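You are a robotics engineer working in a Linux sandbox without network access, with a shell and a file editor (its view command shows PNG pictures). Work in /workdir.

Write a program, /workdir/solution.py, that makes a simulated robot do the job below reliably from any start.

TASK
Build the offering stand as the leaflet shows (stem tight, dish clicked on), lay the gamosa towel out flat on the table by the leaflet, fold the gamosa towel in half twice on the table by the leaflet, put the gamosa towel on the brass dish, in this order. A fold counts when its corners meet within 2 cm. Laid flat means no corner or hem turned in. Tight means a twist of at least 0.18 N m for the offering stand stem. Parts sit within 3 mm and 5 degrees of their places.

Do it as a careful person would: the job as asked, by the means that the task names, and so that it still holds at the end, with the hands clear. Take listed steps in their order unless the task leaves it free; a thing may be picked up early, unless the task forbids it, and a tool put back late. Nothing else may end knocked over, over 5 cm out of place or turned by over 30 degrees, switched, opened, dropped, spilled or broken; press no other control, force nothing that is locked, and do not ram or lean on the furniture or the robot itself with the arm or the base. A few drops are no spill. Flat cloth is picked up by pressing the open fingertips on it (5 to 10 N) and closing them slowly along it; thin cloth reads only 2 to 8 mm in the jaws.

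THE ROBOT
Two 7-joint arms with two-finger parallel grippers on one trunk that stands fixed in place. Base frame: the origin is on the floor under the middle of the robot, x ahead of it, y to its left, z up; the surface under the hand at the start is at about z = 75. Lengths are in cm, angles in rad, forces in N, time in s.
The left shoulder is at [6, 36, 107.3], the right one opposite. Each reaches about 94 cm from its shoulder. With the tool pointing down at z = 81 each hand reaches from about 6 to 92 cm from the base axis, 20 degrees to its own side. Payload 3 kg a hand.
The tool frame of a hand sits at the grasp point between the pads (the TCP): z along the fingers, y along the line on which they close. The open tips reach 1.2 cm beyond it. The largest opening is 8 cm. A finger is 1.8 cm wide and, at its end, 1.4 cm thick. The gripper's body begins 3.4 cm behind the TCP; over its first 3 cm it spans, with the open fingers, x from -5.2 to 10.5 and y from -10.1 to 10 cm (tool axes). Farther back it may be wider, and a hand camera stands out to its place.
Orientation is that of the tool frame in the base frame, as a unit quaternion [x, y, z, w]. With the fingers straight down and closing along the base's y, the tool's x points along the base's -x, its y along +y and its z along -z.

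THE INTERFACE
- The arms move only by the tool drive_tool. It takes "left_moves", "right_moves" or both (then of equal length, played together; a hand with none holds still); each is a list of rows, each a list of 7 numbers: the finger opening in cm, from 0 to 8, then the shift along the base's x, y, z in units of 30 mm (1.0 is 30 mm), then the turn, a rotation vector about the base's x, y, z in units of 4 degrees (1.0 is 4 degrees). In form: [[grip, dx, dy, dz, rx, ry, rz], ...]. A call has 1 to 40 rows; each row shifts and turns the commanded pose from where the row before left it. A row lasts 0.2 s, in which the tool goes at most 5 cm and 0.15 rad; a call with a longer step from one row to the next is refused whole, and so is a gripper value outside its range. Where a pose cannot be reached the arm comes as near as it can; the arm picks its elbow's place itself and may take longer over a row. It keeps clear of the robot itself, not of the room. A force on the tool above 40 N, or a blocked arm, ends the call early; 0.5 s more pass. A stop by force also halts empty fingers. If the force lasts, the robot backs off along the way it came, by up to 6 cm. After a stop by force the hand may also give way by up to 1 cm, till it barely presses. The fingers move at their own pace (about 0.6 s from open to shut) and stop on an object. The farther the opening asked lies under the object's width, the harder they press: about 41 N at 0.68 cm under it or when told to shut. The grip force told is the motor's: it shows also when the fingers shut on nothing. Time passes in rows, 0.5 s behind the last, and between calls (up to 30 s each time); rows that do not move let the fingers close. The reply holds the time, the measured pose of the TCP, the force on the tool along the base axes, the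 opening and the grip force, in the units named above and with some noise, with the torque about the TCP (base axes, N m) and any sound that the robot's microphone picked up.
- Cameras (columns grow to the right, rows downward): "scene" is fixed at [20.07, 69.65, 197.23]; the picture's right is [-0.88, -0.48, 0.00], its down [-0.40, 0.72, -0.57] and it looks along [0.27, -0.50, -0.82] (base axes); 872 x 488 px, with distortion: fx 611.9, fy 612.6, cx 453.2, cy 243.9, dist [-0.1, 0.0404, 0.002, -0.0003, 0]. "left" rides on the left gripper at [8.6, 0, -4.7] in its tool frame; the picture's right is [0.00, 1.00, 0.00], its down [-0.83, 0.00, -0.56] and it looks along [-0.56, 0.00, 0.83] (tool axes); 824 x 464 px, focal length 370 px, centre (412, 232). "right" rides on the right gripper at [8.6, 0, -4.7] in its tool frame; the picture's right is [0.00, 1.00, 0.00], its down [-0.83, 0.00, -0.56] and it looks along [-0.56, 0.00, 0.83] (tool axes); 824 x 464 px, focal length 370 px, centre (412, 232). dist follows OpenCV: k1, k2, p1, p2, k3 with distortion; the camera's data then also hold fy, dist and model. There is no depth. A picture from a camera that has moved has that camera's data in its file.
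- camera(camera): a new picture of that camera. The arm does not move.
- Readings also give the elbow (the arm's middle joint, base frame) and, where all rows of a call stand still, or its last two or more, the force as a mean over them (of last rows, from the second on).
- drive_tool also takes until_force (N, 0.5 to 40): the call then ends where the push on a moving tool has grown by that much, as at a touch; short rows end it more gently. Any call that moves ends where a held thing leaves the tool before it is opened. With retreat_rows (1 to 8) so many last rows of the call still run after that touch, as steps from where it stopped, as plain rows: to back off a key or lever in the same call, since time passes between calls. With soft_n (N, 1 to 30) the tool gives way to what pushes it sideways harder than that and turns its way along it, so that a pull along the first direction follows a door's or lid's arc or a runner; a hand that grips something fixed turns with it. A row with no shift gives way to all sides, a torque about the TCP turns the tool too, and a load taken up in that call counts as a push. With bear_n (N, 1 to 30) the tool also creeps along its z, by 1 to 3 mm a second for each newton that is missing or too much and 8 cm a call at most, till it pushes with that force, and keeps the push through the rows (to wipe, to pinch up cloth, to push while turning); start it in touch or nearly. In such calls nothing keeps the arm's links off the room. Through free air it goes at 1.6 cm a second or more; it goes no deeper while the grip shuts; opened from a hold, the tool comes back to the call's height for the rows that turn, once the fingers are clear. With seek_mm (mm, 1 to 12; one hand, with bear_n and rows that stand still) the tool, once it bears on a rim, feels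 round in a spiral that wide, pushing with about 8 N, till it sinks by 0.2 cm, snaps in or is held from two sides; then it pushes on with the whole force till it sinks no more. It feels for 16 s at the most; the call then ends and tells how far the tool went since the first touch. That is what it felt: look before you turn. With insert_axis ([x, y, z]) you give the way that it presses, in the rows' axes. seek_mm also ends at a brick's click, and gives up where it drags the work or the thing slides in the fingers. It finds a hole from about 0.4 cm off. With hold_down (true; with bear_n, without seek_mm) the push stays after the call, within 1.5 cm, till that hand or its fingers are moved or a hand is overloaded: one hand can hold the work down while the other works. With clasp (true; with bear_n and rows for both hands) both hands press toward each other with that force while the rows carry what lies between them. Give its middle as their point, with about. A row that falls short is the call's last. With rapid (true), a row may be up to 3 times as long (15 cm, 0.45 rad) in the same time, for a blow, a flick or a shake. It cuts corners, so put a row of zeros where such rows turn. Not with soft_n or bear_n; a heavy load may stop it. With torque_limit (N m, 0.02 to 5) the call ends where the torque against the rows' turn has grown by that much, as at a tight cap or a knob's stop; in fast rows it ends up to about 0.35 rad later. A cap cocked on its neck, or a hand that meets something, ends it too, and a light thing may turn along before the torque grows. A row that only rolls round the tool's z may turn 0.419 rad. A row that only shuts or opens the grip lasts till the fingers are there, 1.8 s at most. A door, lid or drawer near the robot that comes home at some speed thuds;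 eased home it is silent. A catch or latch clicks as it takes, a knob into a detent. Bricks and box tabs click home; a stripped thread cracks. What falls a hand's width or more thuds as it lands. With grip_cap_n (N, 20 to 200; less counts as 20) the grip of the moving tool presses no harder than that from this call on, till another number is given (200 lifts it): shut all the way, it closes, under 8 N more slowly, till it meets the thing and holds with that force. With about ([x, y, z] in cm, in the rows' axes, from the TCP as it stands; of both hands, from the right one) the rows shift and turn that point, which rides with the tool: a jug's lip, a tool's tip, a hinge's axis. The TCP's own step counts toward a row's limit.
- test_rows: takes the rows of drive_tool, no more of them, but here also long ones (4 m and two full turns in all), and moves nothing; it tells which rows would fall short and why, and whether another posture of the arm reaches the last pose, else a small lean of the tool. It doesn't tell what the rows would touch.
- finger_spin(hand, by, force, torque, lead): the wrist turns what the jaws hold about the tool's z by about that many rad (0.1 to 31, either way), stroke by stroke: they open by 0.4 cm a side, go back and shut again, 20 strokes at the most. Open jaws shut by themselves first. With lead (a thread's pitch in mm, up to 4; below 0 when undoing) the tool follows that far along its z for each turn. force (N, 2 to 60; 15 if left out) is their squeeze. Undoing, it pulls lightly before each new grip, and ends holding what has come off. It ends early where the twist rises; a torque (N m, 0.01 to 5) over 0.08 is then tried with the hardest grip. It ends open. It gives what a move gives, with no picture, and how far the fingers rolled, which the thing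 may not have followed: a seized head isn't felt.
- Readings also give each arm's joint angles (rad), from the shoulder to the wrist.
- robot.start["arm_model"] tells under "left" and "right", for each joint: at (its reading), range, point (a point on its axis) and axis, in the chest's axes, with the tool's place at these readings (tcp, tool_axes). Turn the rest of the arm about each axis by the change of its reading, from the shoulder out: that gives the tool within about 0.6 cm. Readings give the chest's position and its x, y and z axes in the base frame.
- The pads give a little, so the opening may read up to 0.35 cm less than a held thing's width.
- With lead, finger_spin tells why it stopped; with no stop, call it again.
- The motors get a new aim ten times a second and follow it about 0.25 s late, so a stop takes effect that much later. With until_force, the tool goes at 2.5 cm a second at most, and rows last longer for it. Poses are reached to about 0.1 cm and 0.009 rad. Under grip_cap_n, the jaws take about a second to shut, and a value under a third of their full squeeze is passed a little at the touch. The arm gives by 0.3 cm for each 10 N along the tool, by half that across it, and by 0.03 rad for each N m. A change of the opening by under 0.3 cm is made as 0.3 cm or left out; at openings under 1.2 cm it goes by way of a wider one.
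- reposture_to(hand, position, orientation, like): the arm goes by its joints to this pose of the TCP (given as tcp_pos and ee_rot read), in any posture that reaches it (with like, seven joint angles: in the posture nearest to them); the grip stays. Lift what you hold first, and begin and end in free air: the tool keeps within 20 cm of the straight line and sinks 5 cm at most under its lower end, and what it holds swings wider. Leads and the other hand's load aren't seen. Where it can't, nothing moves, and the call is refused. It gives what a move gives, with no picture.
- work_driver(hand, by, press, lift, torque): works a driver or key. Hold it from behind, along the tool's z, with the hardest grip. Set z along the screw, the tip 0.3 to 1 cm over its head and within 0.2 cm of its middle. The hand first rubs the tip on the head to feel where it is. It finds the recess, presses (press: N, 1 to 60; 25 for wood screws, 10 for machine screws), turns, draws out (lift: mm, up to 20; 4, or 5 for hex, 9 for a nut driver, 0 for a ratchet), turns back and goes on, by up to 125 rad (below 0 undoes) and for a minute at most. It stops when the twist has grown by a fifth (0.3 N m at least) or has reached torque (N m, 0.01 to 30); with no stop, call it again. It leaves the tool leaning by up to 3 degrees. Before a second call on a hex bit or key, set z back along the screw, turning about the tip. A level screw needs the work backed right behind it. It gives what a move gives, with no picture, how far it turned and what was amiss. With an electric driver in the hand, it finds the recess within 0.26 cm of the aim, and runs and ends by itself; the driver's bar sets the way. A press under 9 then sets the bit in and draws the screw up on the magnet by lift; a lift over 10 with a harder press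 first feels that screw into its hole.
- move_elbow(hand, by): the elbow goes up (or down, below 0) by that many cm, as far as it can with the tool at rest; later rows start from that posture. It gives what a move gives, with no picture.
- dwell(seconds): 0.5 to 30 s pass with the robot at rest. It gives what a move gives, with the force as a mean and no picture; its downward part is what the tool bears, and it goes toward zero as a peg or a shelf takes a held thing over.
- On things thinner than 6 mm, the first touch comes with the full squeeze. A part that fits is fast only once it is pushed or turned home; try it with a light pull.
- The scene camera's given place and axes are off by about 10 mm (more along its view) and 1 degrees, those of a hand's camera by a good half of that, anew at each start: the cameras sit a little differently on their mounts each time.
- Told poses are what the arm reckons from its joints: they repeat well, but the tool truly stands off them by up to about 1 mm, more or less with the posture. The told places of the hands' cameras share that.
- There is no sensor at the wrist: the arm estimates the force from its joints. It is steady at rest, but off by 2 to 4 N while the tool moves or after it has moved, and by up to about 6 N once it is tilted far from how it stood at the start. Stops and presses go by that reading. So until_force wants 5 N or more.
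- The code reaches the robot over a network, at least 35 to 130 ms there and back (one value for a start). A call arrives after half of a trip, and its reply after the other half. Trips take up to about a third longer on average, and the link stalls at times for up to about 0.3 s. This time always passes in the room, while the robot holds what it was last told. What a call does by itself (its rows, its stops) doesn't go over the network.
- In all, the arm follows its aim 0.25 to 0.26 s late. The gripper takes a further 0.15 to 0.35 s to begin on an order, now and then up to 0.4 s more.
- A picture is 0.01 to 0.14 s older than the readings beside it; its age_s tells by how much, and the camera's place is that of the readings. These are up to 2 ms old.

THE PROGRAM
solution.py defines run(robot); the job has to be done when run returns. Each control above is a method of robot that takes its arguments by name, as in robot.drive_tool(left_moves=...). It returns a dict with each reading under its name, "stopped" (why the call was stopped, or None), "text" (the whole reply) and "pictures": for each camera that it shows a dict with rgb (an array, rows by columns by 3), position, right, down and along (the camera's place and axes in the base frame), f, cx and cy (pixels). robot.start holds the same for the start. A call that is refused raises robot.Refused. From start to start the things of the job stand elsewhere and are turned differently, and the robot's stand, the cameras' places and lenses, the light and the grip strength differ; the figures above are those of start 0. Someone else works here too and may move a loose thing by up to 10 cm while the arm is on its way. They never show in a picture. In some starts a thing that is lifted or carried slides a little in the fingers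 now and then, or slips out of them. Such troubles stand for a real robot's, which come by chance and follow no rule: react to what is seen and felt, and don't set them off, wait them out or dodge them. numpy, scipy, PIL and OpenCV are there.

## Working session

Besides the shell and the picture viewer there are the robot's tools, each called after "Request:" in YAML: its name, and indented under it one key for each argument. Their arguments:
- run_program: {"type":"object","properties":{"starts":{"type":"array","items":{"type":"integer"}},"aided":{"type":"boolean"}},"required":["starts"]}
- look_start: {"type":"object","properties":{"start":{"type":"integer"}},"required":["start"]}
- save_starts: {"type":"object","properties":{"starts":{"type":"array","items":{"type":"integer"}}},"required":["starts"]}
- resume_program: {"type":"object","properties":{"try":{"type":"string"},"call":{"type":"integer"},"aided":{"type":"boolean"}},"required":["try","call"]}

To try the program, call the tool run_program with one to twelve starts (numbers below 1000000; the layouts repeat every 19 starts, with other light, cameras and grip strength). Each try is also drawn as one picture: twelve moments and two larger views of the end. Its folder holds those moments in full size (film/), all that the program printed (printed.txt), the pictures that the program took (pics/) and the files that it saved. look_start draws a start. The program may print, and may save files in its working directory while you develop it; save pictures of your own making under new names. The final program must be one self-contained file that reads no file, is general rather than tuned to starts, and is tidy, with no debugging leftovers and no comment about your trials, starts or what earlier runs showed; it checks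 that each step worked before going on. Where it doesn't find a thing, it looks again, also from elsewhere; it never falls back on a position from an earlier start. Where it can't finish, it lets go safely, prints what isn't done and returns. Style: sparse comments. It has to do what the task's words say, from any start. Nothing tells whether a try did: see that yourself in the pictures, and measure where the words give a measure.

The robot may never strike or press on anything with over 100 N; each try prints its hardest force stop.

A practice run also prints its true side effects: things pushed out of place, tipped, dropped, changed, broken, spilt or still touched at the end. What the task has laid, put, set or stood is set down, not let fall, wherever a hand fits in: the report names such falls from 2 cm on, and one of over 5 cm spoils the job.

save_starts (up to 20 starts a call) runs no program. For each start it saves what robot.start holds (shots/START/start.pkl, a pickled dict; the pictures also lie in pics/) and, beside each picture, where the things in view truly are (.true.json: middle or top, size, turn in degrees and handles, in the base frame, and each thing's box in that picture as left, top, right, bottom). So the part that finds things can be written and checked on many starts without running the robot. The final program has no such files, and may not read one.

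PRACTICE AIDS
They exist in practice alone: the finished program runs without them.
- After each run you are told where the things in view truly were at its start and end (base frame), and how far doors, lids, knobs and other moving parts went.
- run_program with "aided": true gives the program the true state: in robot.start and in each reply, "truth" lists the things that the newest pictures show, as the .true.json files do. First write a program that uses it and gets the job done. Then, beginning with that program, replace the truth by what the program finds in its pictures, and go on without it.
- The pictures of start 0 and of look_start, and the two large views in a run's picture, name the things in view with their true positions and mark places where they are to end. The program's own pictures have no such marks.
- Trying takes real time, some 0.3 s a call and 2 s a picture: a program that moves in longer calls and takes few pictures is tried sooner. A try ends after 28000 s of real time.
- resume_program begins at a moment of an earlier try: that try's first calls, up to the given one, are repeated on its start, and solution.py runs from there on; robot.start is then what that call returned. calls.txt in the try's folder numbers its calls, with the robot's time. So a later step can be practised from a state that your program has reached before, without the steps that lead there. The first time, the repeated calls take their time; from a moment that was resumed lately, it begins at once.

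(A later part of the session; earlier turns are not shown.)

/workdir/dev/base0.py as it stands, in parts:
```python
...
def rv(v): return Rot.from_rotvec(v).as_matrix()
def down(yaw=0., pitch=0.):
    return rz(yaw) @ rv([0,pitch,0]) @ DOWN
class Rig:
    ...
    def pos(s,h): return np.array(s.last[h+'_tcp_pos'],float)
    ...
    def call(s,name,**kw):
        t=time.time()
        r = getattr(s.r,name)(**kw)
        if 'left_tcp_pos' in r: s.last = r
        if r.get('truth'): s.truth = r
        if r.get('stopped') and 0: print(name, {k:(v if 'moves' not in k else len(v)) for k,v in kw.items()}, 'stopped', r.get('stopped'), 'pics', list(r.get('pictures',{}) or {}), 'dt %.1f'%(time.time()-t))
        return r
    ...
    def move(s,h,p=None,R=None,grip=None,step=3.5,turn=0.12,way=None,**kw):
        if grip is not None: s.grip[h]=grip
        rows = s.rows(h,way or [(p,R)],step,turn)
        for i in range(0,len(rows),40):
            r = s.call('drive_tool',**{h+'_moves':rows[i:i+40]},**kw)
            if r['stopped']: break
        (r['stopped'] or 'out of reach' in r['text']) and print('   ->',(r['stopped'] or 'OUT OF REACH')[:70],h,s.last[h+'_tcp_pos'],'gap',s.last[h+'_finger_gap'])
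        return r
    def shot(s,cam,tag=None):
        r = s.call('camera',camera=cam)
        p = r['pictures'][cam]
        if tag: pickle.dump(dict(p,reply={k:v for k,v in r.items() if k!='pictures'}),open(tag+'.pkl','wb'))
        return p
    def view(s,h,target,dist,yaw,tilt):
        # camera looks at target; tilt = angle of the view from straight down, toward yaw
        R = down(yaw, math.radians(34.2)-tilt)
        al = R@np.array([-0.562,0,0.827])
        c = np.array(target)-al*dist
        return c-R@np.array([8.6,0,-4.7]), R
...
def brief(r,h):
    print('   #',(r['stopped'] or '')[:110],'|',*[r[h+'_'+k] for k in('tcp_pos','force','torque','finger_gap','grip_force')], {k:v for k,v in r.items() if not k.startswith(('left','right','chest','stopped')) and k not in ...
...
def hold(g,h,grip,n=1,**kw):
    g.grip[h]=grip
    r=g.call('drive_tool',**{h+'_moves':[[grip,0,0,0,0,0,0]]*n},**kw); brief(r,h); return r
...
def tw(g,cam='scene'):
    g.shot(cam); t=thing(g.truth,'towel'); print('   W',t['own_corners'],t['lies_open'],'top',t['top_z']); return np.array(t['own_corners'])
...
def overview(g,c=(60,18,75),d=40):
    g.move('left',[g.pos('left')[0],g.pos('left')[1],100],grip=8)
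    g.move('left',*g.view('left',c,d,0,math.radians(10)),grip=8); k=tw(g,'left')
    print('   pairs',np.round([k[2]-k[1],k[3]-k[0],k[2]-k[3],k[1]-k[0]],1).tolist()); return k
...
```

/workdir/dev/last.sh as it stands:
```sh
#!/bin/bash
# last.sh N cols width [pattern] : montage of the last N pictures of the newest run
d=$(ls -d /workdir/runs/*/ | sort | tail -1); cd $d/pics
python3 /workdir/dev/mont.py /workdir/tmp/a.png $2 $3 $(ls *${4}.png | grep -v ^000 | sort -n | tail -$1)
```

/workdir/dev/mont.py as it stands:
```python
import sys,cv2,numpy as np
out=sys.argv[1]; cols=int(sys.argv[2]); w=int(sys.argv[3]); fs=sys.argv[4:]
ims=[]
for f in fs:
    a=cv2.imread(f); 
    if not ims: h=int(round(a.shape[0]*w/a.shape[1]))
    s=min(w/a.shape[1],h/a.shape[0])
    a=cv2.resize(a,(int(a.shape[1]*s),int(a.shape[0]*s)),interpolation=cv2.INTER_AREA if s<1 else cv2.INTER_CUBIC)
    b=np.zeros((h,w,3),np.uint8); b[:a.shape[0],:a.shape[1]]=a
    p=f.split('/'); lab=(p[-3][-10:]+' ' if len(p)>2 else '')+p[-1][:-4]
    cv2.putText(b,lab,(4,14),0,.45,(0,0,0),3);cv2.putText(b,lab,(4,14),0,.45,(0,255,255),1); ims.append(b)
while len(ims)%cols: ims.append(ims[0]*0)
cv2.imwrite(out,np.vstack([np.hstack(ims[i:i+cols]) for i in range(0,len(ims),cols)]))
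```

View /workdir/tmp/a.png

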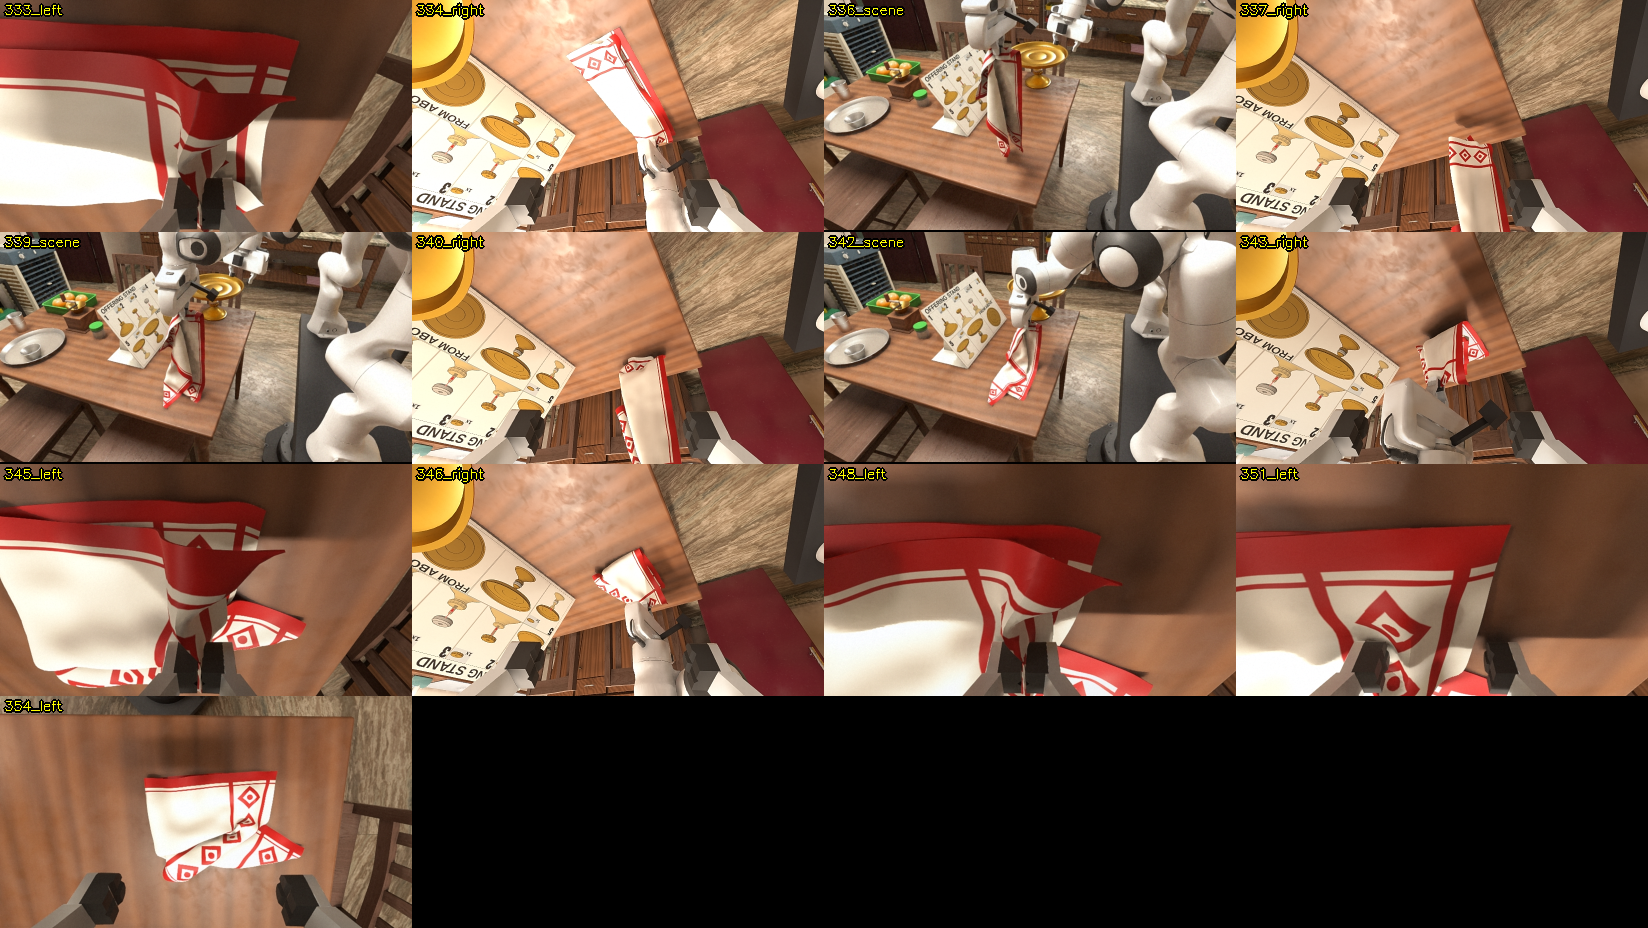

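```bash
cd /workdir/dev
cat > e20.py <<'EOF'
def run(robot):
    g = Rig(robot); g.truth=robot.start
    rad=math.radians
    k=tw(g,'left')
    for h,i,yaw,ins,gap in (('left',1,-45,2.6,7.5),('right',0,45,2.6,7.5)):
        R=down(rad(yaw)); b=np.array([math.cos(rad(yaw)),math.sin(rad(yaw))]); p=k[i,:2]+b*ins
        if h=='right': g.move(h,[*p,105],R)
        g.move(h,[*p,90],R,grip=gap); g.move(h,[*p,78.5]); g.move(h,[*p,75],step=.5,until_force=6); g.shot(h)
        for s in (5,3,1.5,0):
            hold(g,h,s,1 if s else 3,bear_n=7); tw(g,h)
        g.move(h,[*p,81],step=1); brief(g.last,h); tw(g,h)
EOF
cat base0.py e20.py > ../solution.py
```

```text
(no output)
```

Request:
resume_program:
  try: "025_start2"
  call: 267
  aided: true

```text
start 2: the program ran to its end; ended at 423 s after 30 calls; force stops 0; side effects: xo towel is still touched; picture: runs/027_start2/film.png
truly, at the start (base frame, cm): offering stand foot middle [65.0, -30.5, 80.3], turned -90.0 degrees; petal ring middle [48.4, -17.5, 75.6], turned 8.0 degrees; silver collar middle [50.0, -28.1, 76.0], turned 5.0 degrees; offering stand stem middle [49.0, -37.4, 77.4], turned -170.0 degrees; brass dish middle [64.0, -4.0, 76.7], turned -90.0 degrees; gamosa towel middle [57.5, 26.8, 76.9], its own corners [[51.3, 30.7, 76.1], [51.1, 17.8, 78.3], [60.0, 12.0, 76.1], [63.4, 31.8, 75.1]], 28% lying open; table by the leaflet top [64.5, 0.0, 75.0], turned -90.0 degrees; brass dish top [64.0, -4.0, 76.5], turned -90.0 degrees; offering stand leaflet middle [90.0, 0.0, 88.3], turned -90.0 degrees
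truly, at the end (base frame, cm): offering stand foot middle [65.3, -31.2, 80.3], turned -93.0 degrees; petal ring middle [65.3, -31.3, 82.0], turned -1.0 degrees; silver collar middle [65.3, -31.2, 83.6], turned 1.0 degrees; brass dish middle [65.3, -31.2, 91.8], turned -87.0 degrees; gamosa towel middle [55.9, 17.6, 77.2], its own corners [[49.8, -2.8, 79.2], [51.2, 36.9, 80.1], [50.3, 35.9, 82.0], [51.4, -1.9, 79.5]], 42% lying open; table by the leaflet top [64.5, 0.0, 75.0], turned -90.0 degrees; brass dish top [65.3, -31.2, 91.5], turned -87.0 degrees; offering stand leaflet middle [90.0, 0.0, 88.3], turned -90.0 degrees
   W [[49.3, -4.7, 75.5], [50.8, 36.9, 75.1], [50.9, 36.3, 76.1], [50.9, -4.4, 75.3]] 0.52 top 76.9
   -> stopped in row 6 (left hand): the force on the tool changed by as much left [52.66, 35.05, 76.36] gap 7.51
   #  | [52.69, 35.02, 76.32] [-3.4, 0.7, 7.6] [-0.14, 0.08, -0.03] 4.77 0.5 {'clock': 401.4}
   W [[48.7, -3.8, 75.4], [51.0, 37.1, 75.1], [50.9, 36.3, 76.8], [50.4, -3.5, 75.3]] 0.5 top 77.1
   #  | [52.65, 34.93, 76.35] [-3.0, -1.4, 6.4] [-0.07, -0.2, -0.04] 2.81 1.3 {'clock': 403.0}
   W [[48.5, -3.1, 75.4], [51.6, 36.9, 77.0], [50.5, 36.0, 77.9], [50.1, -2.8, 75.3]] 0.49 top 78.4
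   #  | [52.68, 34.95, 76.35] [-2.7, -0.9, 6.6] [-0.02, -0.19, -0.05] 1.44 2.1 {'clock': 404.3}
   W [[48.2, -2.5, 75.4], [52.0, 36.3, 77.3], [50.7, 36.2, 77.9], [49.9, -2.3, 75.3]] 0.48 top 78.6
   #  | [52.74, 35.0, 76.33] [-3.1, 0.5, 9.4] [-0.15, -0.2, -0.08] 0.33 42.2 {'clock': 406.3}
   W [[48.1, -2.0, 75.4], [51.3, 36.7, 75.8], [50.5, 35.9, 77.7], [49.7, -1.8, 75.3]] 0.47 top 78.7
   #  | [52.47, 35.08, 80.59] [-2.9, -0.5, -0.9] [-0.02, -0.21, -0.1] 0.33 42.3 {'clock': 408.0}
   W [[48.3, -1.8, 75.4], [51.2, 36.9, 80.1], [50.3, 35.9, 82.1], [49.7, -1.4, 75.3]] 0.46 top 82.8
   -> stopped in row 7 (right hand): the force on the tool changed by as muc right [51.21, -2.82, 76.4] gap 7.55
   #  | [51.21, -2.86, 76.37] [1.3, 2.5, 4.2] [-0.03, 0.2, 0.02] 5.03 0.6 {'clock': 416.0}
   W [[49.2, -2.7, 75.1], [51.2, 36.9, 80.1], [50.3, 35.9, 82.0], [50.5, -1.9, 75.4]] 0.46 top 82.7
   #  | [51.15, -2.76, 76.37] [-0.3, 2.9, 6.3] [0.01, 0.28, 0.1] 3.07 0.9 {'clock': 417.3}
   W [[49.8, -3.1, 75.1], [51.2, 36.8, 80.1], [50.3, 35.8, 82.0], [51.3, -2.3, 75.3]] 0.44 top 82.7
   #  | [51.15, -2.71, 76.38] [-1.1, 3.8, 5.6] [-0.11, 0.13, 0.11] 1.52 1.0 {'clock': 418.8}
   W [[50.3, -3.4, 75.1], [51.2, 36.8, 80.1], [50.3, 35.8, 82.0], [51.7, -2.3, 75.2]] 0.43 top 82.7
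   #  | [51.2, -2.73, 76.35] [0.1, 5.1, 6.7] [-0.08, 0.03, -0.02] 0.11 41.3 {'clock': 420.8}
   W [[50.5, -3.6, 75.0], [51.2, 36.8, 80.1], [50.3, 35.8, 82.0], [51.9, -2.0, 75.2]] 0.42 top 82.7
   #  | [51.14, -3.04, 80.75] [1.8, 0.2, -0.5] [0.09, 0.15, -0.07] 0.11 42.2 {'clock': 422.5}
   W [[49.8, -2.8, 79.2], [51.2, 36.9, 80.1], [50.3, 35.9, 82.0], [51.4, -1.9, 79.5]] 0.42 top 82.7
```

```bash
cd /workdir; cat > dev/crop.py <<'EOF'
import sys,glob,cv2,numpy as np
n,cols=int(sys.argv[1]),int(sys.argv[2]); x0,x1,y0,y1=map(int,sys.argv[3:7]); s=float(sys.argv[7]) if len(sys.argv)>7 else 1
d=sorted(glob.glob('/workdir/runs/*/'))[-1]
fs=sorted([f for f in glob.glob(d+'pics/*.png') if 'scene' not in f],key=lambda f:int(f.split('/')[-1].split('_')[0]))[-n:]
ims=[cv2.resize(cv2.imread(f)[y0:y1,x0:x1],None,fx=s,fy=s,interpolation=cv2.INTER_AREA) for f in fs]
for f,a in zip(fs,ims): cv2.putText(a,f.split('/')[-1][:-4],(4,14),0,.45,(0,255,255),1)
while len(ims)%cols: ims.append(ims[0]*0)
cv2.imwrite('/workdir/tmp/a.png',np.vstack([np.hstack(ims[i:i+cols]) for i in range(0,len(ims),cols)]))
EOF
python3 dev/crop.py 12 3 162 662 200 464; head -c 1500 runs/027_start2/printed.txt
```

```text
   W [[49.3, -4.7, 75.5], [50.8, 36.9, 75.1], [50.9, 36.3, 76.1], [50.9, -4.4, 75.3]] 0.52 top 76.9
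   -> stopped in row 6 (left hand): the force on the tool changed by as much left [52.66, 35.05, 76.36] gap 7.51
   #  | [52.69, 35.02, 76.32] [-3.4, 0.7, 7.6] [-0.14, 0.08, -0.03] 4.77 0.5 {'clock': 401.4}
   W [[48.7, -3.8, 75.4], [51.0, 37.1, 75.1], [50.9, 36.3, 76.8], [50.4, -3.5, 75.3]] 0.5 top 77.1
   #  | [52.65, 34.93, 76.35] [-3.0, -1.4, 6.4] [-0.07, -0.2, -0.04] 2.81 1.3 {'clock': 403.0}
   W [[48.5, -3.1, 75.4], [51.6, 36.9, 77.0], [50.5, 36.0, 77.9], [50.1, -2.8, 75.3]] 0.49 top 78.4
   #  | [52.68, 34.95, 76.35] [-2.7, -0.9, 6.6] [-0.02, -0.19, -0.05] 1.44 2.1 {'clock': 404.3}
   W [[48.2, -2.5, 75.4], [52.0, 36.3, 77.3], [50.7, 36.2, 77.9], [49.9, -2.3, 75.3]] 0.48 top 78.6
   #  | [52.74, 35.0, 76.33] [-3.1, 0.5, 9.4] [-0.15, -0.2, -0.08] 0.33 42.2 {'clock': 406.3}
   W [[48.1, -2.0, 75.4], [51.3, 36.7, 75.8], [50.5, 35.9, 77.7], [49.7, -1.8, 75.3]] 0.47 top 78.7
   #  | [52.47, 35.08, 80.59] [-2.9, -0.5, -0.9] [-0.02, -0.21, -0.1] 0.33 42.3 {'clock': 408.0}
   W [[48.3, -1.8, 75.4], [51.2, 36.9, 80.1], [50.3, 35.9, 82.1], [49.7, -1.4, 75.3]] 0.46 top 82.8
   -> stopped in row 7 (right hand): the force on the tool changed by as muc right [51.21, -2.82, 76.4] gap 7.55
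   #  | [51.21, -2.86, 76.37] [1.3, 2.5, 4.2] [-0.03, 0.2, 0.02] 5.03 0.6 {'clock': 416.0}
   W [[49.2, -2.7, 75.1], [51.2, 36.9, 80.1], [50.3, 35.9, 82.0], [50.5, -1.9, 75.4]] 0.46 top 82.7
   #  | 
```

View /workdir/tmp/a.png

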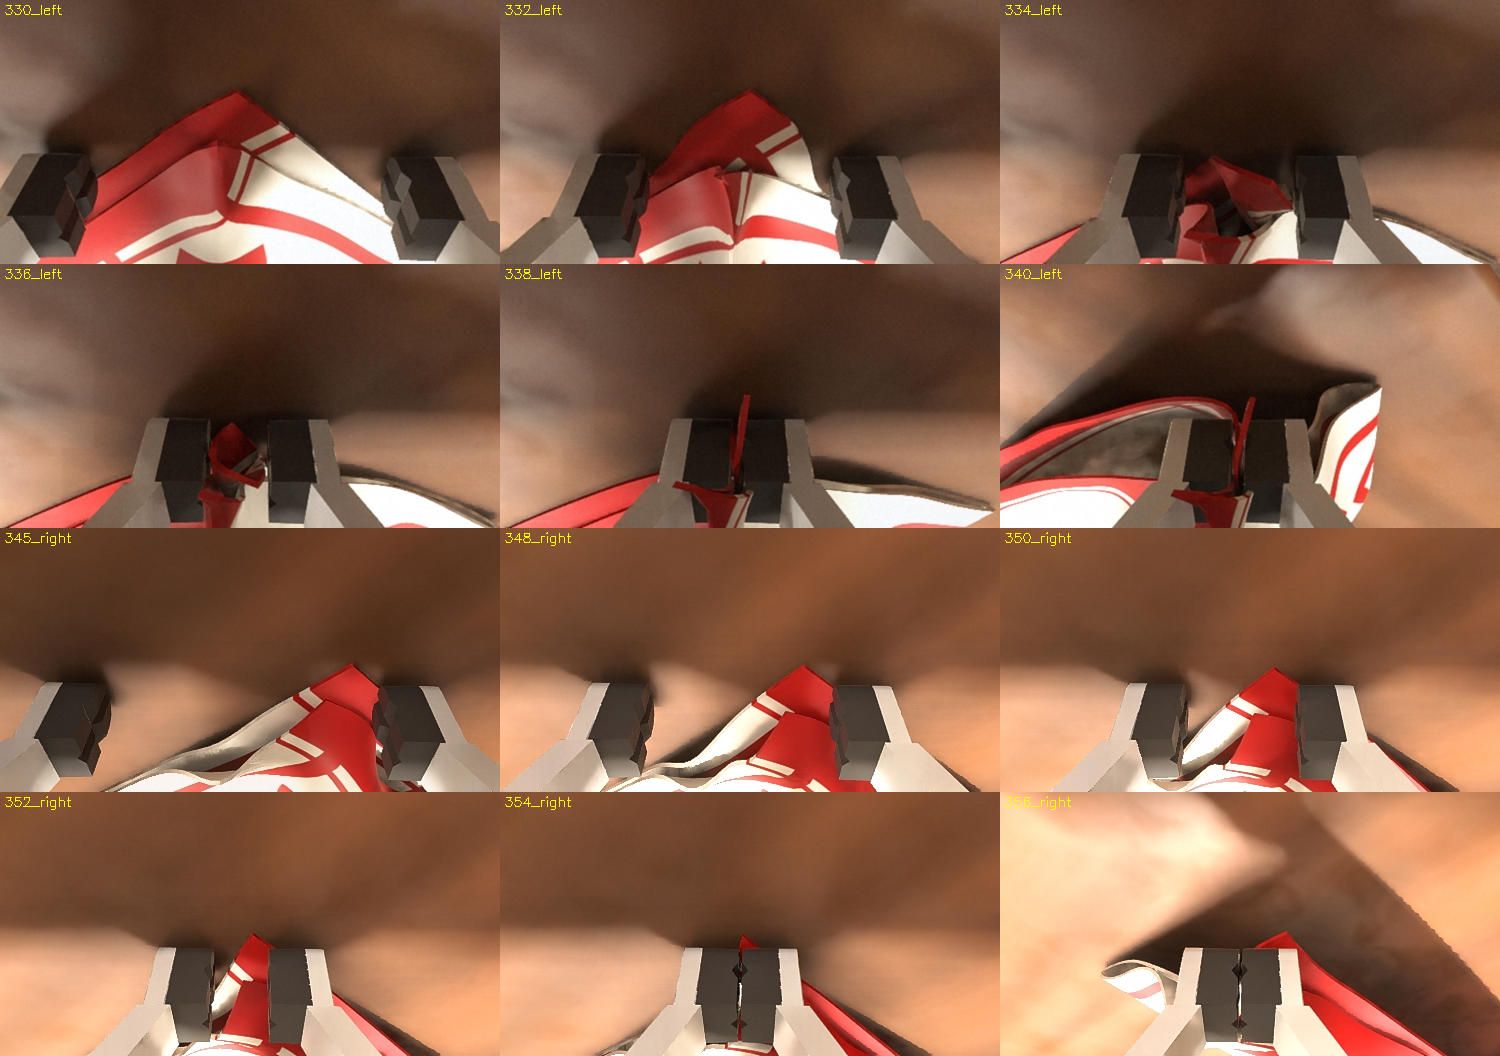

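```bash
cd /workdir/dev; sed -n 268,285p ../runs/027_start2/calls.txt | tr '\n' ';'
cat > e21.py <<'EOF'
def run(robot):
    g = Rig(robot); g.truth=robot.start
    rad=math.radians; h='left'; g.grip[h]=0
    g.move('right',*g.view('right',[57,15,80],45,rad(60),rad(45)),grip=8)
    R=down(rad(-45)); X=52
    g.move(h,way=[([X,28,95],R),([X,24,110],R),([X+3,30,122],R)],step=2); tw(g); g.shot('right')
    g.move(h,way=[([X+2,38,119],R),([X+1,26,110],R)],step=2); tw(g); g.shot('right')
    g.move(h,way=[([X,8,95],R)],step=2); k=tw(g); g.shot('right')
    c=(k[0,:2]+k[3,:2])/2
    g.move(h,way=[([c[0]+1.8,c[1]-14,90],R),([c[0]+1.8,c[1]-7,83],R)],step=1.5); k=tw(g,h);  g.shot('right')
    c=(k[0,:2]+k[3,:2])/2
    g.move(h,[c[0]+1.2,c[1]-1.2,77.8],step=1.5); tw(g,h)
    g.move(h,grip=4); tw(g,h)
    overview(g,(57,20,75),30)
EOF
cat base0.py e21.py > ../solution.py
```

```text
268 394.5 s camera;269 396.7 s drive_tool;270 398.1 s drive_tool;271 399.9 s drive_tool;272 400.0 s camera;273 401.4 s drive_tool;274 401.4 s camera;275 403.0 s drive_tool;276 403.1 s camera;277 404.3 s drive_tool;278 404.3 s camera;279 406.3 s drive_tool;280 406.4 s camera;281 408.0 s drive_tool;282 408.0 s camera;283 409.8 s drive_tool;284 411.4 s drive_tool;285 412.8 s drive_tool;
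```

Request:
resume_program:
  try: "027_start2"
  call: 282
  aided: true

```text
start 2: the program ran to its end; ended at 433 s after 20 calls; force stops 0; side effects: none; picture: runs/028_start2/film.png
truly, at the start (base frame, cm): offering stand foot middle [65.0, -30.5, 80.3], turned -90.0 degrees; petal ring middle [48.4, -17.5, 75.6], turned 8.0 degrees; silver collar middle [50.0, -28.1, 76.0], turned 5.0 degrees; offering stand stem middle [49.0, -37.4, 77.4], turned -170.0 degrees; brass dish middle [64.0, -4.0, 76.7], turned -90.0 degrees; gamosa towel middle [57.5, 26.8, 76.9], its own corners [[51.3, 30.7, 76.1], [51.1, 17.8, 78.3], [60.0, 12.0, 76.1], [63.4, 31.8, 75.1]], 28% lying open; table by the leaflet top [64.5, 0.0, 75.0], turned -90.0 degrees; brass dish top [64.0, -4.0, 76.5], turned -90.0 degrees; offering stand leaflet middle [90.0, 0.0, 88.3], turned -90.0 degrees
truly, at the end (base frame, cm): offering stand foot middle [65.3, -31.2, 80.3], turned -93.0 degrees; petal ring middle [65.3, -31.3, 82.0], turned -1.0 degrees; silver collar middle [65.3, -31.2, 83.6], turned 1.0 degrees; brass dish middle [65.3, -31.2, 91.8], turned -87.0 degrees; gamosa towel middle [54.1, 19.2, 76.5], its own corners [[54.1, 32.6, 76.1], [51.5, 29.6, 75.2], [50.3, 29.8, 76.7], [47.4, 26.0, 75.9]], 25% lying open; table by the leaflet top [64.5, 0.0, 75.0], turned -90.0 degrees; brass dish top [65.3, -31.2, 91.5], turned -87.0 degrees; offering stand leaflet middle [90.0, 0.0, 88.3], turned -90.0 degrees
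   W [[54.5, 32.2, 82.5], [53.7, 31.8, 121.5], [52.9, 30.8, 123.5], [54.3, 31.9, 87.4]] 0.09 top 124.0
   W [[52.6, 32.0, 76.1], [51.6, 27.7, 109.5], [50.8, 26.7, 111.5], [49.3, 26.4, 75.6]] 0.1 top 112.0
   W [[53.6, 31.2, 75.5], [50.7, 9.7, 94.5], [49.9, 8.7, 96.5], [47.8, 25.6, 75.7]] 0.27 top 97.0
   W [[53.6, 31.2, 75.5], [51.2, 23.1, 82.4], [50.4, 22.2, 84.4], [47.8, 25.3, 76.1]] 0.26 top 85.0
   W [[53.9, 32.6, 75.9], [50.5, 28.7, 77.3], [49.6, 27.8, 79.2], [47.4, 26.0, 75.9]] 0.24 top 80.3
   W [[54.1, 32.6, 76.1], [51.5, 29.6, 75.2], [50.3, 29.8, 76.7], [47.4, 26.0, 75.9]] 0.25 top 80.0
   W [[54.1, 32.6, 76.1], [51.5, 29.6, 75.2], [50.3, 29.8, 76.7], [47.4, 26.0, 75.9]] 0.25 top 80.0
   pairs [[-1.2, 0.2, 1.5], [-6.7, -6.6, -0.2], [2.9, 3.8, 0.8], [-2.6, -3.0, -0.9]]
```

```bash
cd /workdir; bash dev/last.sh 12 4 412
```

```text
(no output)
```

View /workdir/tmp/a.png

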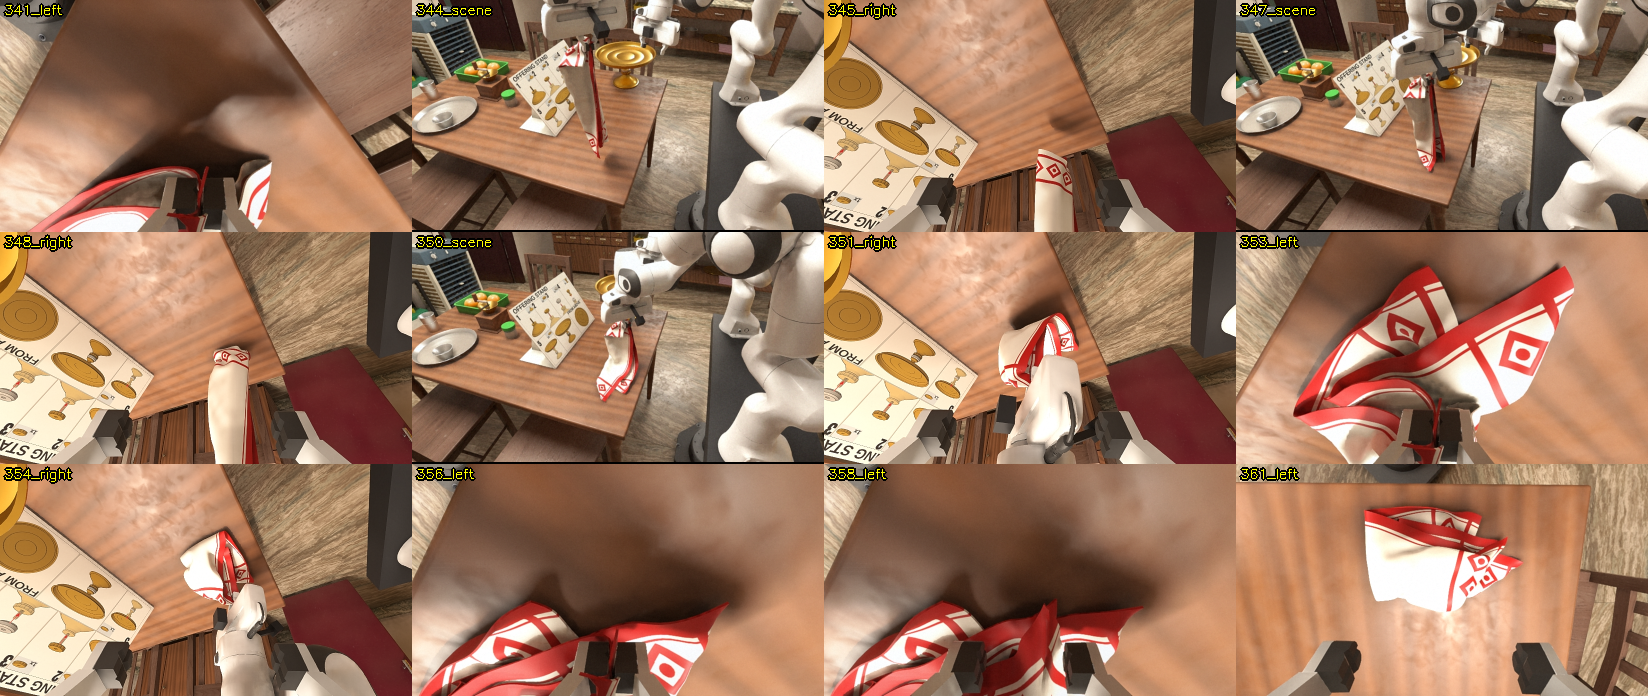

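```bash
cd /workdir/dev
cat > e22.py <<'EOF'
def run(robot):
    g = Rig(robot); g.truth=robot.start
    rad=math.radians; h='left'; g.grip[h]=0
    g.move('right',*g.view('right',[57,12,80],48,rad(90),rad(35)),grip=8)
    k=tw(g,'right'); c=(k[0,:2]+k[3,:2])/2; a=g.pos(h)[:2]; b=c+[1,1]
    def pose(t):
        s=(1-math.cos(t*math.pi))/2
        return [*(a+(b-a)*s),79.5+14.5*math.sin(t*math.pi)], down(rad(-45-90*min(1,t*1.3)),rad(65*min(1,t*1.5)))
    for ts in ((.1,.2,.3),(.4,.5),(.6,.7),(.8,.9),(1,)):
        g.move(h,way=[pose(t) for t in ts],step=1.5); tw(g,'right'); g.shot('scene')
    g.shot(h); print(g.last['left_joint angles'])
    g.move(h,grip=5); tw(g,h)
    g.move(h,g.pos(h)+[-3,-3,6]); g.move(h,[45,10,100],down(0))
    g.move('right',[45,-25,110],down(0))
    overview(g,(57,10,75),30)
EOF
cat base0.py e22.py > ../solution.py
```

```text
(no output)
```

Request:
resume_program:
  try: "027_start2"
  call: 282
  aided: true

```text
start 2: the program ran to its end; ended at 431 s after 26 calls; force stops 0; side effects: none; picture: runs/029_start2/film.png
truly, at the start (base frame, cm): offering stand foot middle [65.0, -30.5, 80.3], turned -90.0 degrees; petal ring middle [48.4, -17.5, 75.6], turned 8.0 degrees; silver collar middle [50.0, -28.1, 76.0], turned 5.0 degrees; offering stand stem middle [49.0, -37.4, 77.4], turned -170.0 degrees; brass dish middle [64.0, -4.0, 76.7], turned -90.0 degrees; gamosa towel middle [57.5, 26.8, 76.9], its own corners [[51.3, 30.7, 76.1], [51.1, 17.8, 78.3], [60.0, 12.0, 76.1], [63.4, 31.8, 75.1]], 28% lying open; table by the leaflet top [64.5, 0.0, 75.0], turned -90.0 degrees; brass dish top [64.0, -4.0, 76.5], turned -90.0 degrees; offering stand leaflet middle [90.0, 0.0, 88.3], turned -90.0 degrees
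truly, at the end (base frame, cm): offering stand foot middle [65.3, -31.2, 80.3], turned -93.0 degrees; petal ring middle [65.3, -31.3, 82.0], turned -1.0 degrees; silver collar middle [65.3, -31.2, 83.6], turned 1.0 degrees; brass dish middle [65.3, -31.2, 91.8], turned -87.0 degrees; gamosa towel middle [52.7, 5.9, 76.3], its own corners [[48.7, -1.2, 75.1], [52.5, -0.7, 79.0], [49.9, -3.6, 80.8], [49.7, -0.5, 75.3]], 26% lying open; table by the leaflet top [64.5, 0.0, 75.0], turned -90.0 degrees; brass dish top [65.3, -31.2, 91.5], turned -87.0 degrees; offering stand leaflet middle [90.0, 0.0, 88.3], turned -90.0 degrees
   W [[48.3, -1.8, 75.4], [51.2, 36.9, 80.1], [50.3, 35.9, 82.0], [49.7, -1.4, 75.3]] 0.46 top 82.8
   W [[48.7, -1.2, 75.4], [51.9, 29.9, 91.8], [50.8, 28.7, 93.5], [50.0, -0.7, 75.3]] 0.37 top 93.5
   W [[48.7, -1.2, 75.3], [52.1, 19.0, 95.4], [50.3, 17.8, 96.6], [50.0, -0.7, 75.3]] 0.27 top 96.6
   W [[48.7, -1.2, 75.3], [52.0, 7.5, 93.0], [49.4, 7.2, 93.8], [50.0, -0.7, 75.3]] 0.23 top 93.8
   W [[48.7, -1.2, 75.3], [51.7, 0.6, 85.6], [49.1, 0.9, 86.5], [49.7, -0.5, 75.3]] 0.23 top 86.5
   W [[48.7, -1.2, 75.1], [51.6, -0.2, 81.1], [49.0, 0.1, 81.9], [49.8, -0.5, 75.2]] 0.24 top 81.9
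[0.407, 0.908, 0.66, 1.861, -1.548, 1.658, -0.463]
   W [[48.7, -1.2, 75.1], [51.8, -0.5, 81.2], [50.1, -2.9, 81.4], [49.7, -0.5, 75.3]] 0.27 top 81.4
   -> OUT OF REACH left [45.89, 4.04, 93.64] gap 4.96
   -> OUT OF REACH right [57.0, -6.86, 114.72] gap 7.99
   -> OUT OF REACH left [45.91, 4.07, 93.64] gap 7.96
   -> OUT OF REACH left [45.91, 4.07, 93.64] gap 7.96
   W [[48.7, -1.2, 75.1], [52.5, -0.7, 79.0], [49.9, -3.6, 80.8], [49.7, -0.5, 75.3]] 0.26 top 80.8
   pairs [[-2.6, -2.9, 1.8], [1.0, 0.7, 0.2], [0.2, -3.1, 5.5], [3.8, 0.5, 3.9]]
```

```bash
cd /workdir; bash dev/last.sh 14 4 412
```

```text
(no output)
```

View /workdir/tmp/a.png

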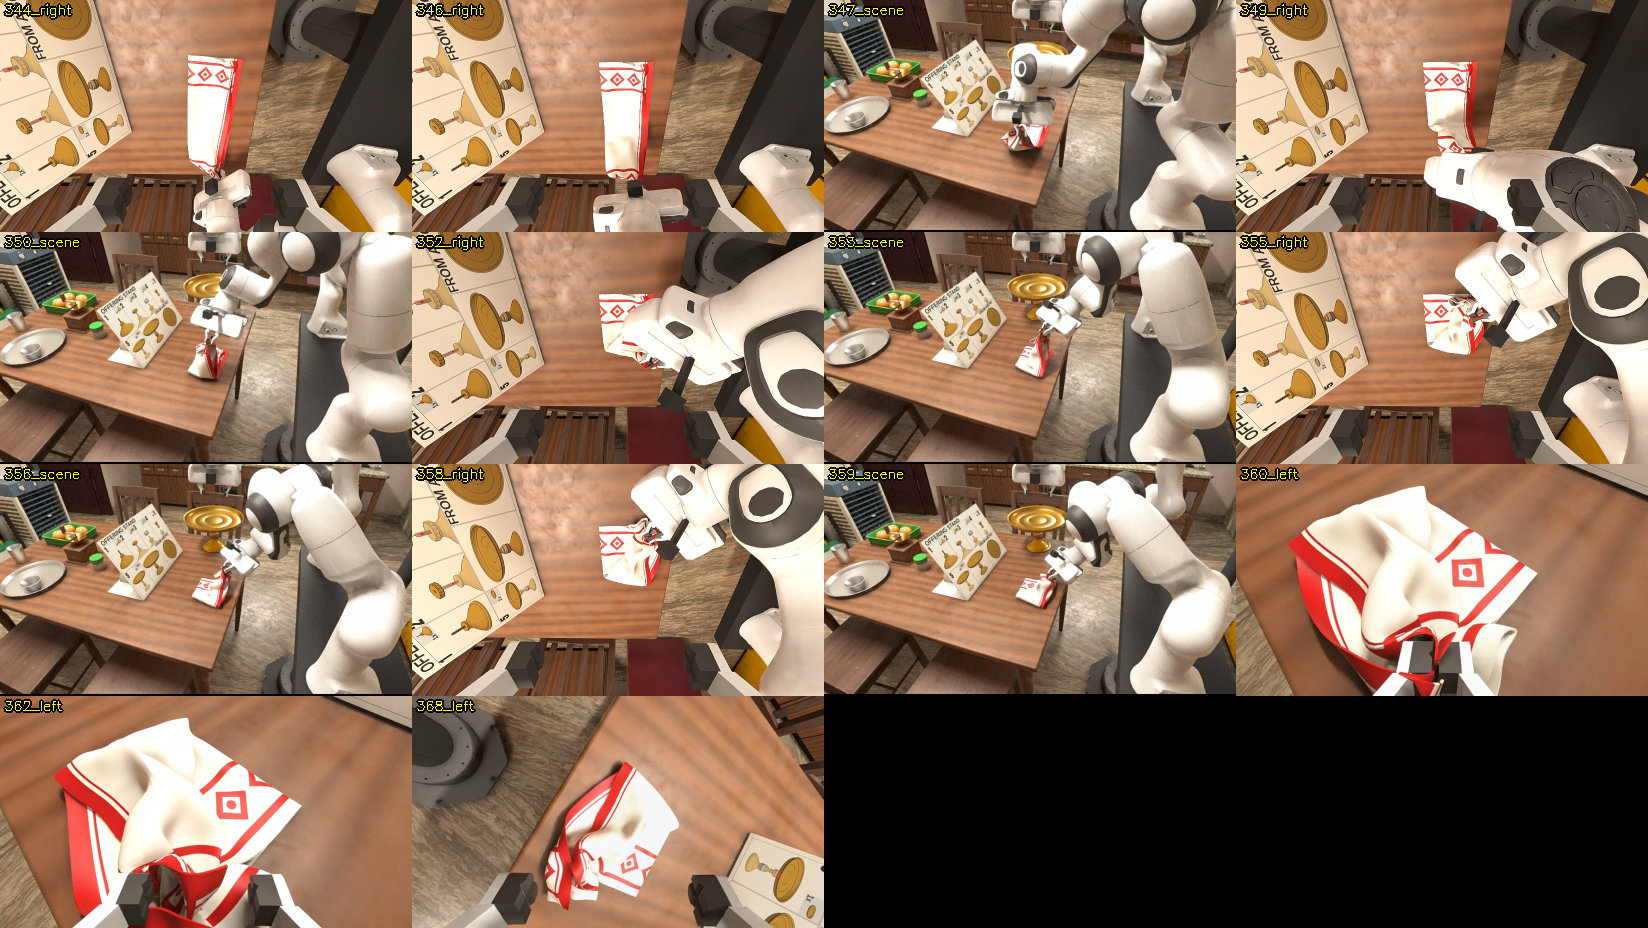

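```bash
cd /workdir/dev
cat >> base0.py <<'EOF'
def scoop(g,h,E,u,R0,w=5,c=.4,roll=3,n=5,f=6,keep=1,shots=False,roll1=None):
    u=np.array([*u,0.]); ax=np.cross(u,[0,0,1]); R=rv(ax*math.radians(roll))@R0
    p=np.array([*E,0.])+u*(w/2-c)
    g.move(h,[*p[:2],max(g.pos(h)[2],80)],R,grip=w); g.move(h,[*p[:2],78.5]); g.move(h,[*p[:2],75],step=.5,until_force=5)
    if shots: g.shot(h)
    gs=list(np.linspace(w,1.3,n)[1:])+[0]; prev=w
    for s in gs:
        d=u*(prev-s)/2*keep/3; prev=s
        r=g.call('drive_tool',**{h+'_moves':[[float(x) for x in (s,*(d/2),0,0,0)]]*2+[[float(s),0,0,0,0,0,0]]*(1 if s else 3)},bear_n=f)
        if shots: g.shot(h)
    g.grip[h]=0; brief(r,h)
EOF
cat > e23.py <<'EOF'
def run(robot):
    g = Rig(robot); g.truth=robot.start
    rad=math.radians
    k=tw(g,'left')
    for h,i,s,roll in (('left',1,-1,3),('right',0,1,10)):
        k=tw(g,'scene'); E=k[i,:2]+[2.2,0]
        if h=='right': g.move(h,[*E,105],down(0))
        scoop(g,h,E,(0,s),down(0),roll=roll,shots=True); tw(g)
        g.move(h,g.pos(h)+[0,0,4],step=1); brief(g.last,h); tw(g,h)
EOF
cat base0.py e23.py > ../solution.py
```

```text
(no output)
```

Request:
resume_program:
  try: "025_start2"
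  call: 267
  aided: true

```text
start 2: the program ran to its end; ended at 425 s after 38 calls; force stops 0; side effects: xo towel is still touched; picture: runs/030_start2/film.png
truly, at the start (base frame, cm): offering stand foot middle [65.0, -30.5, 80.3], turned -90.0 degrees; petal ring middle [48.4, -17.5, 75.6], turned 8.0 degrees; silver collar middle [50.0, -28.1, 76.0], turned 5.0 degrees; offering stand stem middle [49.0, -37.4, 77.4], turned -170.0 degrees; brass dish middle [64.0, -4.0, 76.7], turned -90.0 degrees; gamosa towel middle [57.5, 26.8, 76.9], its own corners [[51.3, 30.7, 76.1], [51.1, 17.8, 78.3], [60.0, 12.0, 76.1], [63.4, 31.8, 75.1]], 28% lying open; table by the leaflet top [64.5, 0.0, 75.0], turned -90.0 degrees; brass dish top [64.0, -4.0, 76.5], turned -90.0 degrees; offering stand leaflet middle [90.0, 0.0, 88.3], turned -90.0 degrees
truly, at the end (base frame, cm): offering stand foot middle [65.3, -31.2, 80.3], turned -93.0 degrees; petal ring middle [65.3, -31.3, 82.0], turned -1.0 degrees; silver collar middle [65.3, -31.2, 83.6], turned 1.0 degrees; brass dish middle [65.3, -31.2, 91.8], turned -87.0 degrees; gamosa towel middle [56.0, 15.6, 76.2], its own corners [[49.0, -4.0, 75.4], [50.7, 32.5, 79.0], [50.9, 33.2, 80.8], [50.0, -0.1, 77.7]], 47% lying open; brass dish top [65.3, -31.2, 91.5], turned -87.0 degrees; offering stand leaflet middle [90.0, 0.0, 88.3], turned -90.0 degrees
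   W [[49.3, -4.7, 75.5], [50.8, 36.9, 75.1], [50.9, 36.3, 76.1], [50.9, -4.4, 75.3]] 0.52 top 76.9
   W [[49.3, -4.7, 75.5], [50.8, 36.9, 75.1], [50.9, 36.3, 76.1], [50.9, -4.4, 75.3]] 0.52 top 76.9
   -> stopped in row 6 (left hand): the force on the tool changed by as much left [53.04, 34.79, 76.43] gap 5.0
   #  | [53.09, 32.38, 76.42] [-1.5, 2.0, 5.9] [-0.06, -0.04, 0.06] 0.52 42.0 {'clock': 407.9}
   W [[49.3, -4.7, 75.4], [50.9, 32.7, 75.3], [51.0, 33.3, 77.0], [50.9, -4.4, 75.3]] 0.49 top 77.1
   #  | [52.98, 32.3, 80.17] [-1.7, -1.1, -0.6] [0.13, -0.03, -0.09] 0.52 41.6 {'clock': 409.5}
   W [[49.3, -4.7, 75.4], [50.8, 32.5, 79.0], [50.9, 33.2, 80.8], [50.9, -4.4, 75.3]] 0.48 top 80.8
   W [[49.3, -4.7, 75.4], [50.8, 32.5, 79.0], [50.9, 33.2, 80.8], [50.9, -4.4, 75.3]] 0.48 top 80.8
   -> stopped in row 5 (right hand): the force on the tool changed by as muc right [51.54, -2.54, 77.03] gap 5.03
   #  | [51.59, 0.02, 76.69] [-0.7, -0.3, 5.6] [-0.23, 0.0, 0.06] 0.26 41.4 {'clock': 423.6}
   W [[49.6, -2.6, 75.1], [50.7, 32.5, 79.0], [50.9, 33.2, 80.8], [50.2, -1.0, 75.2]] 0.46 top 80.8
   #  | [51.47, 0.03, 80.48] [1.2, 0.4, 1.4] [-0.13, 0.14, 0.0] 0.26 41.6 {'clock': 425.1}
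   W [[49.0, -4.0, 75.4], [50.7, 32.5, 79.0], [50.9, 33.2, 80.8], [50.0, -0.1, 77.7]] 0.47 top 80.8
```

```bash
cd /workdir; python3 dev/crop.py 14 4 212 612 200 464
```

```text
(no output)
```

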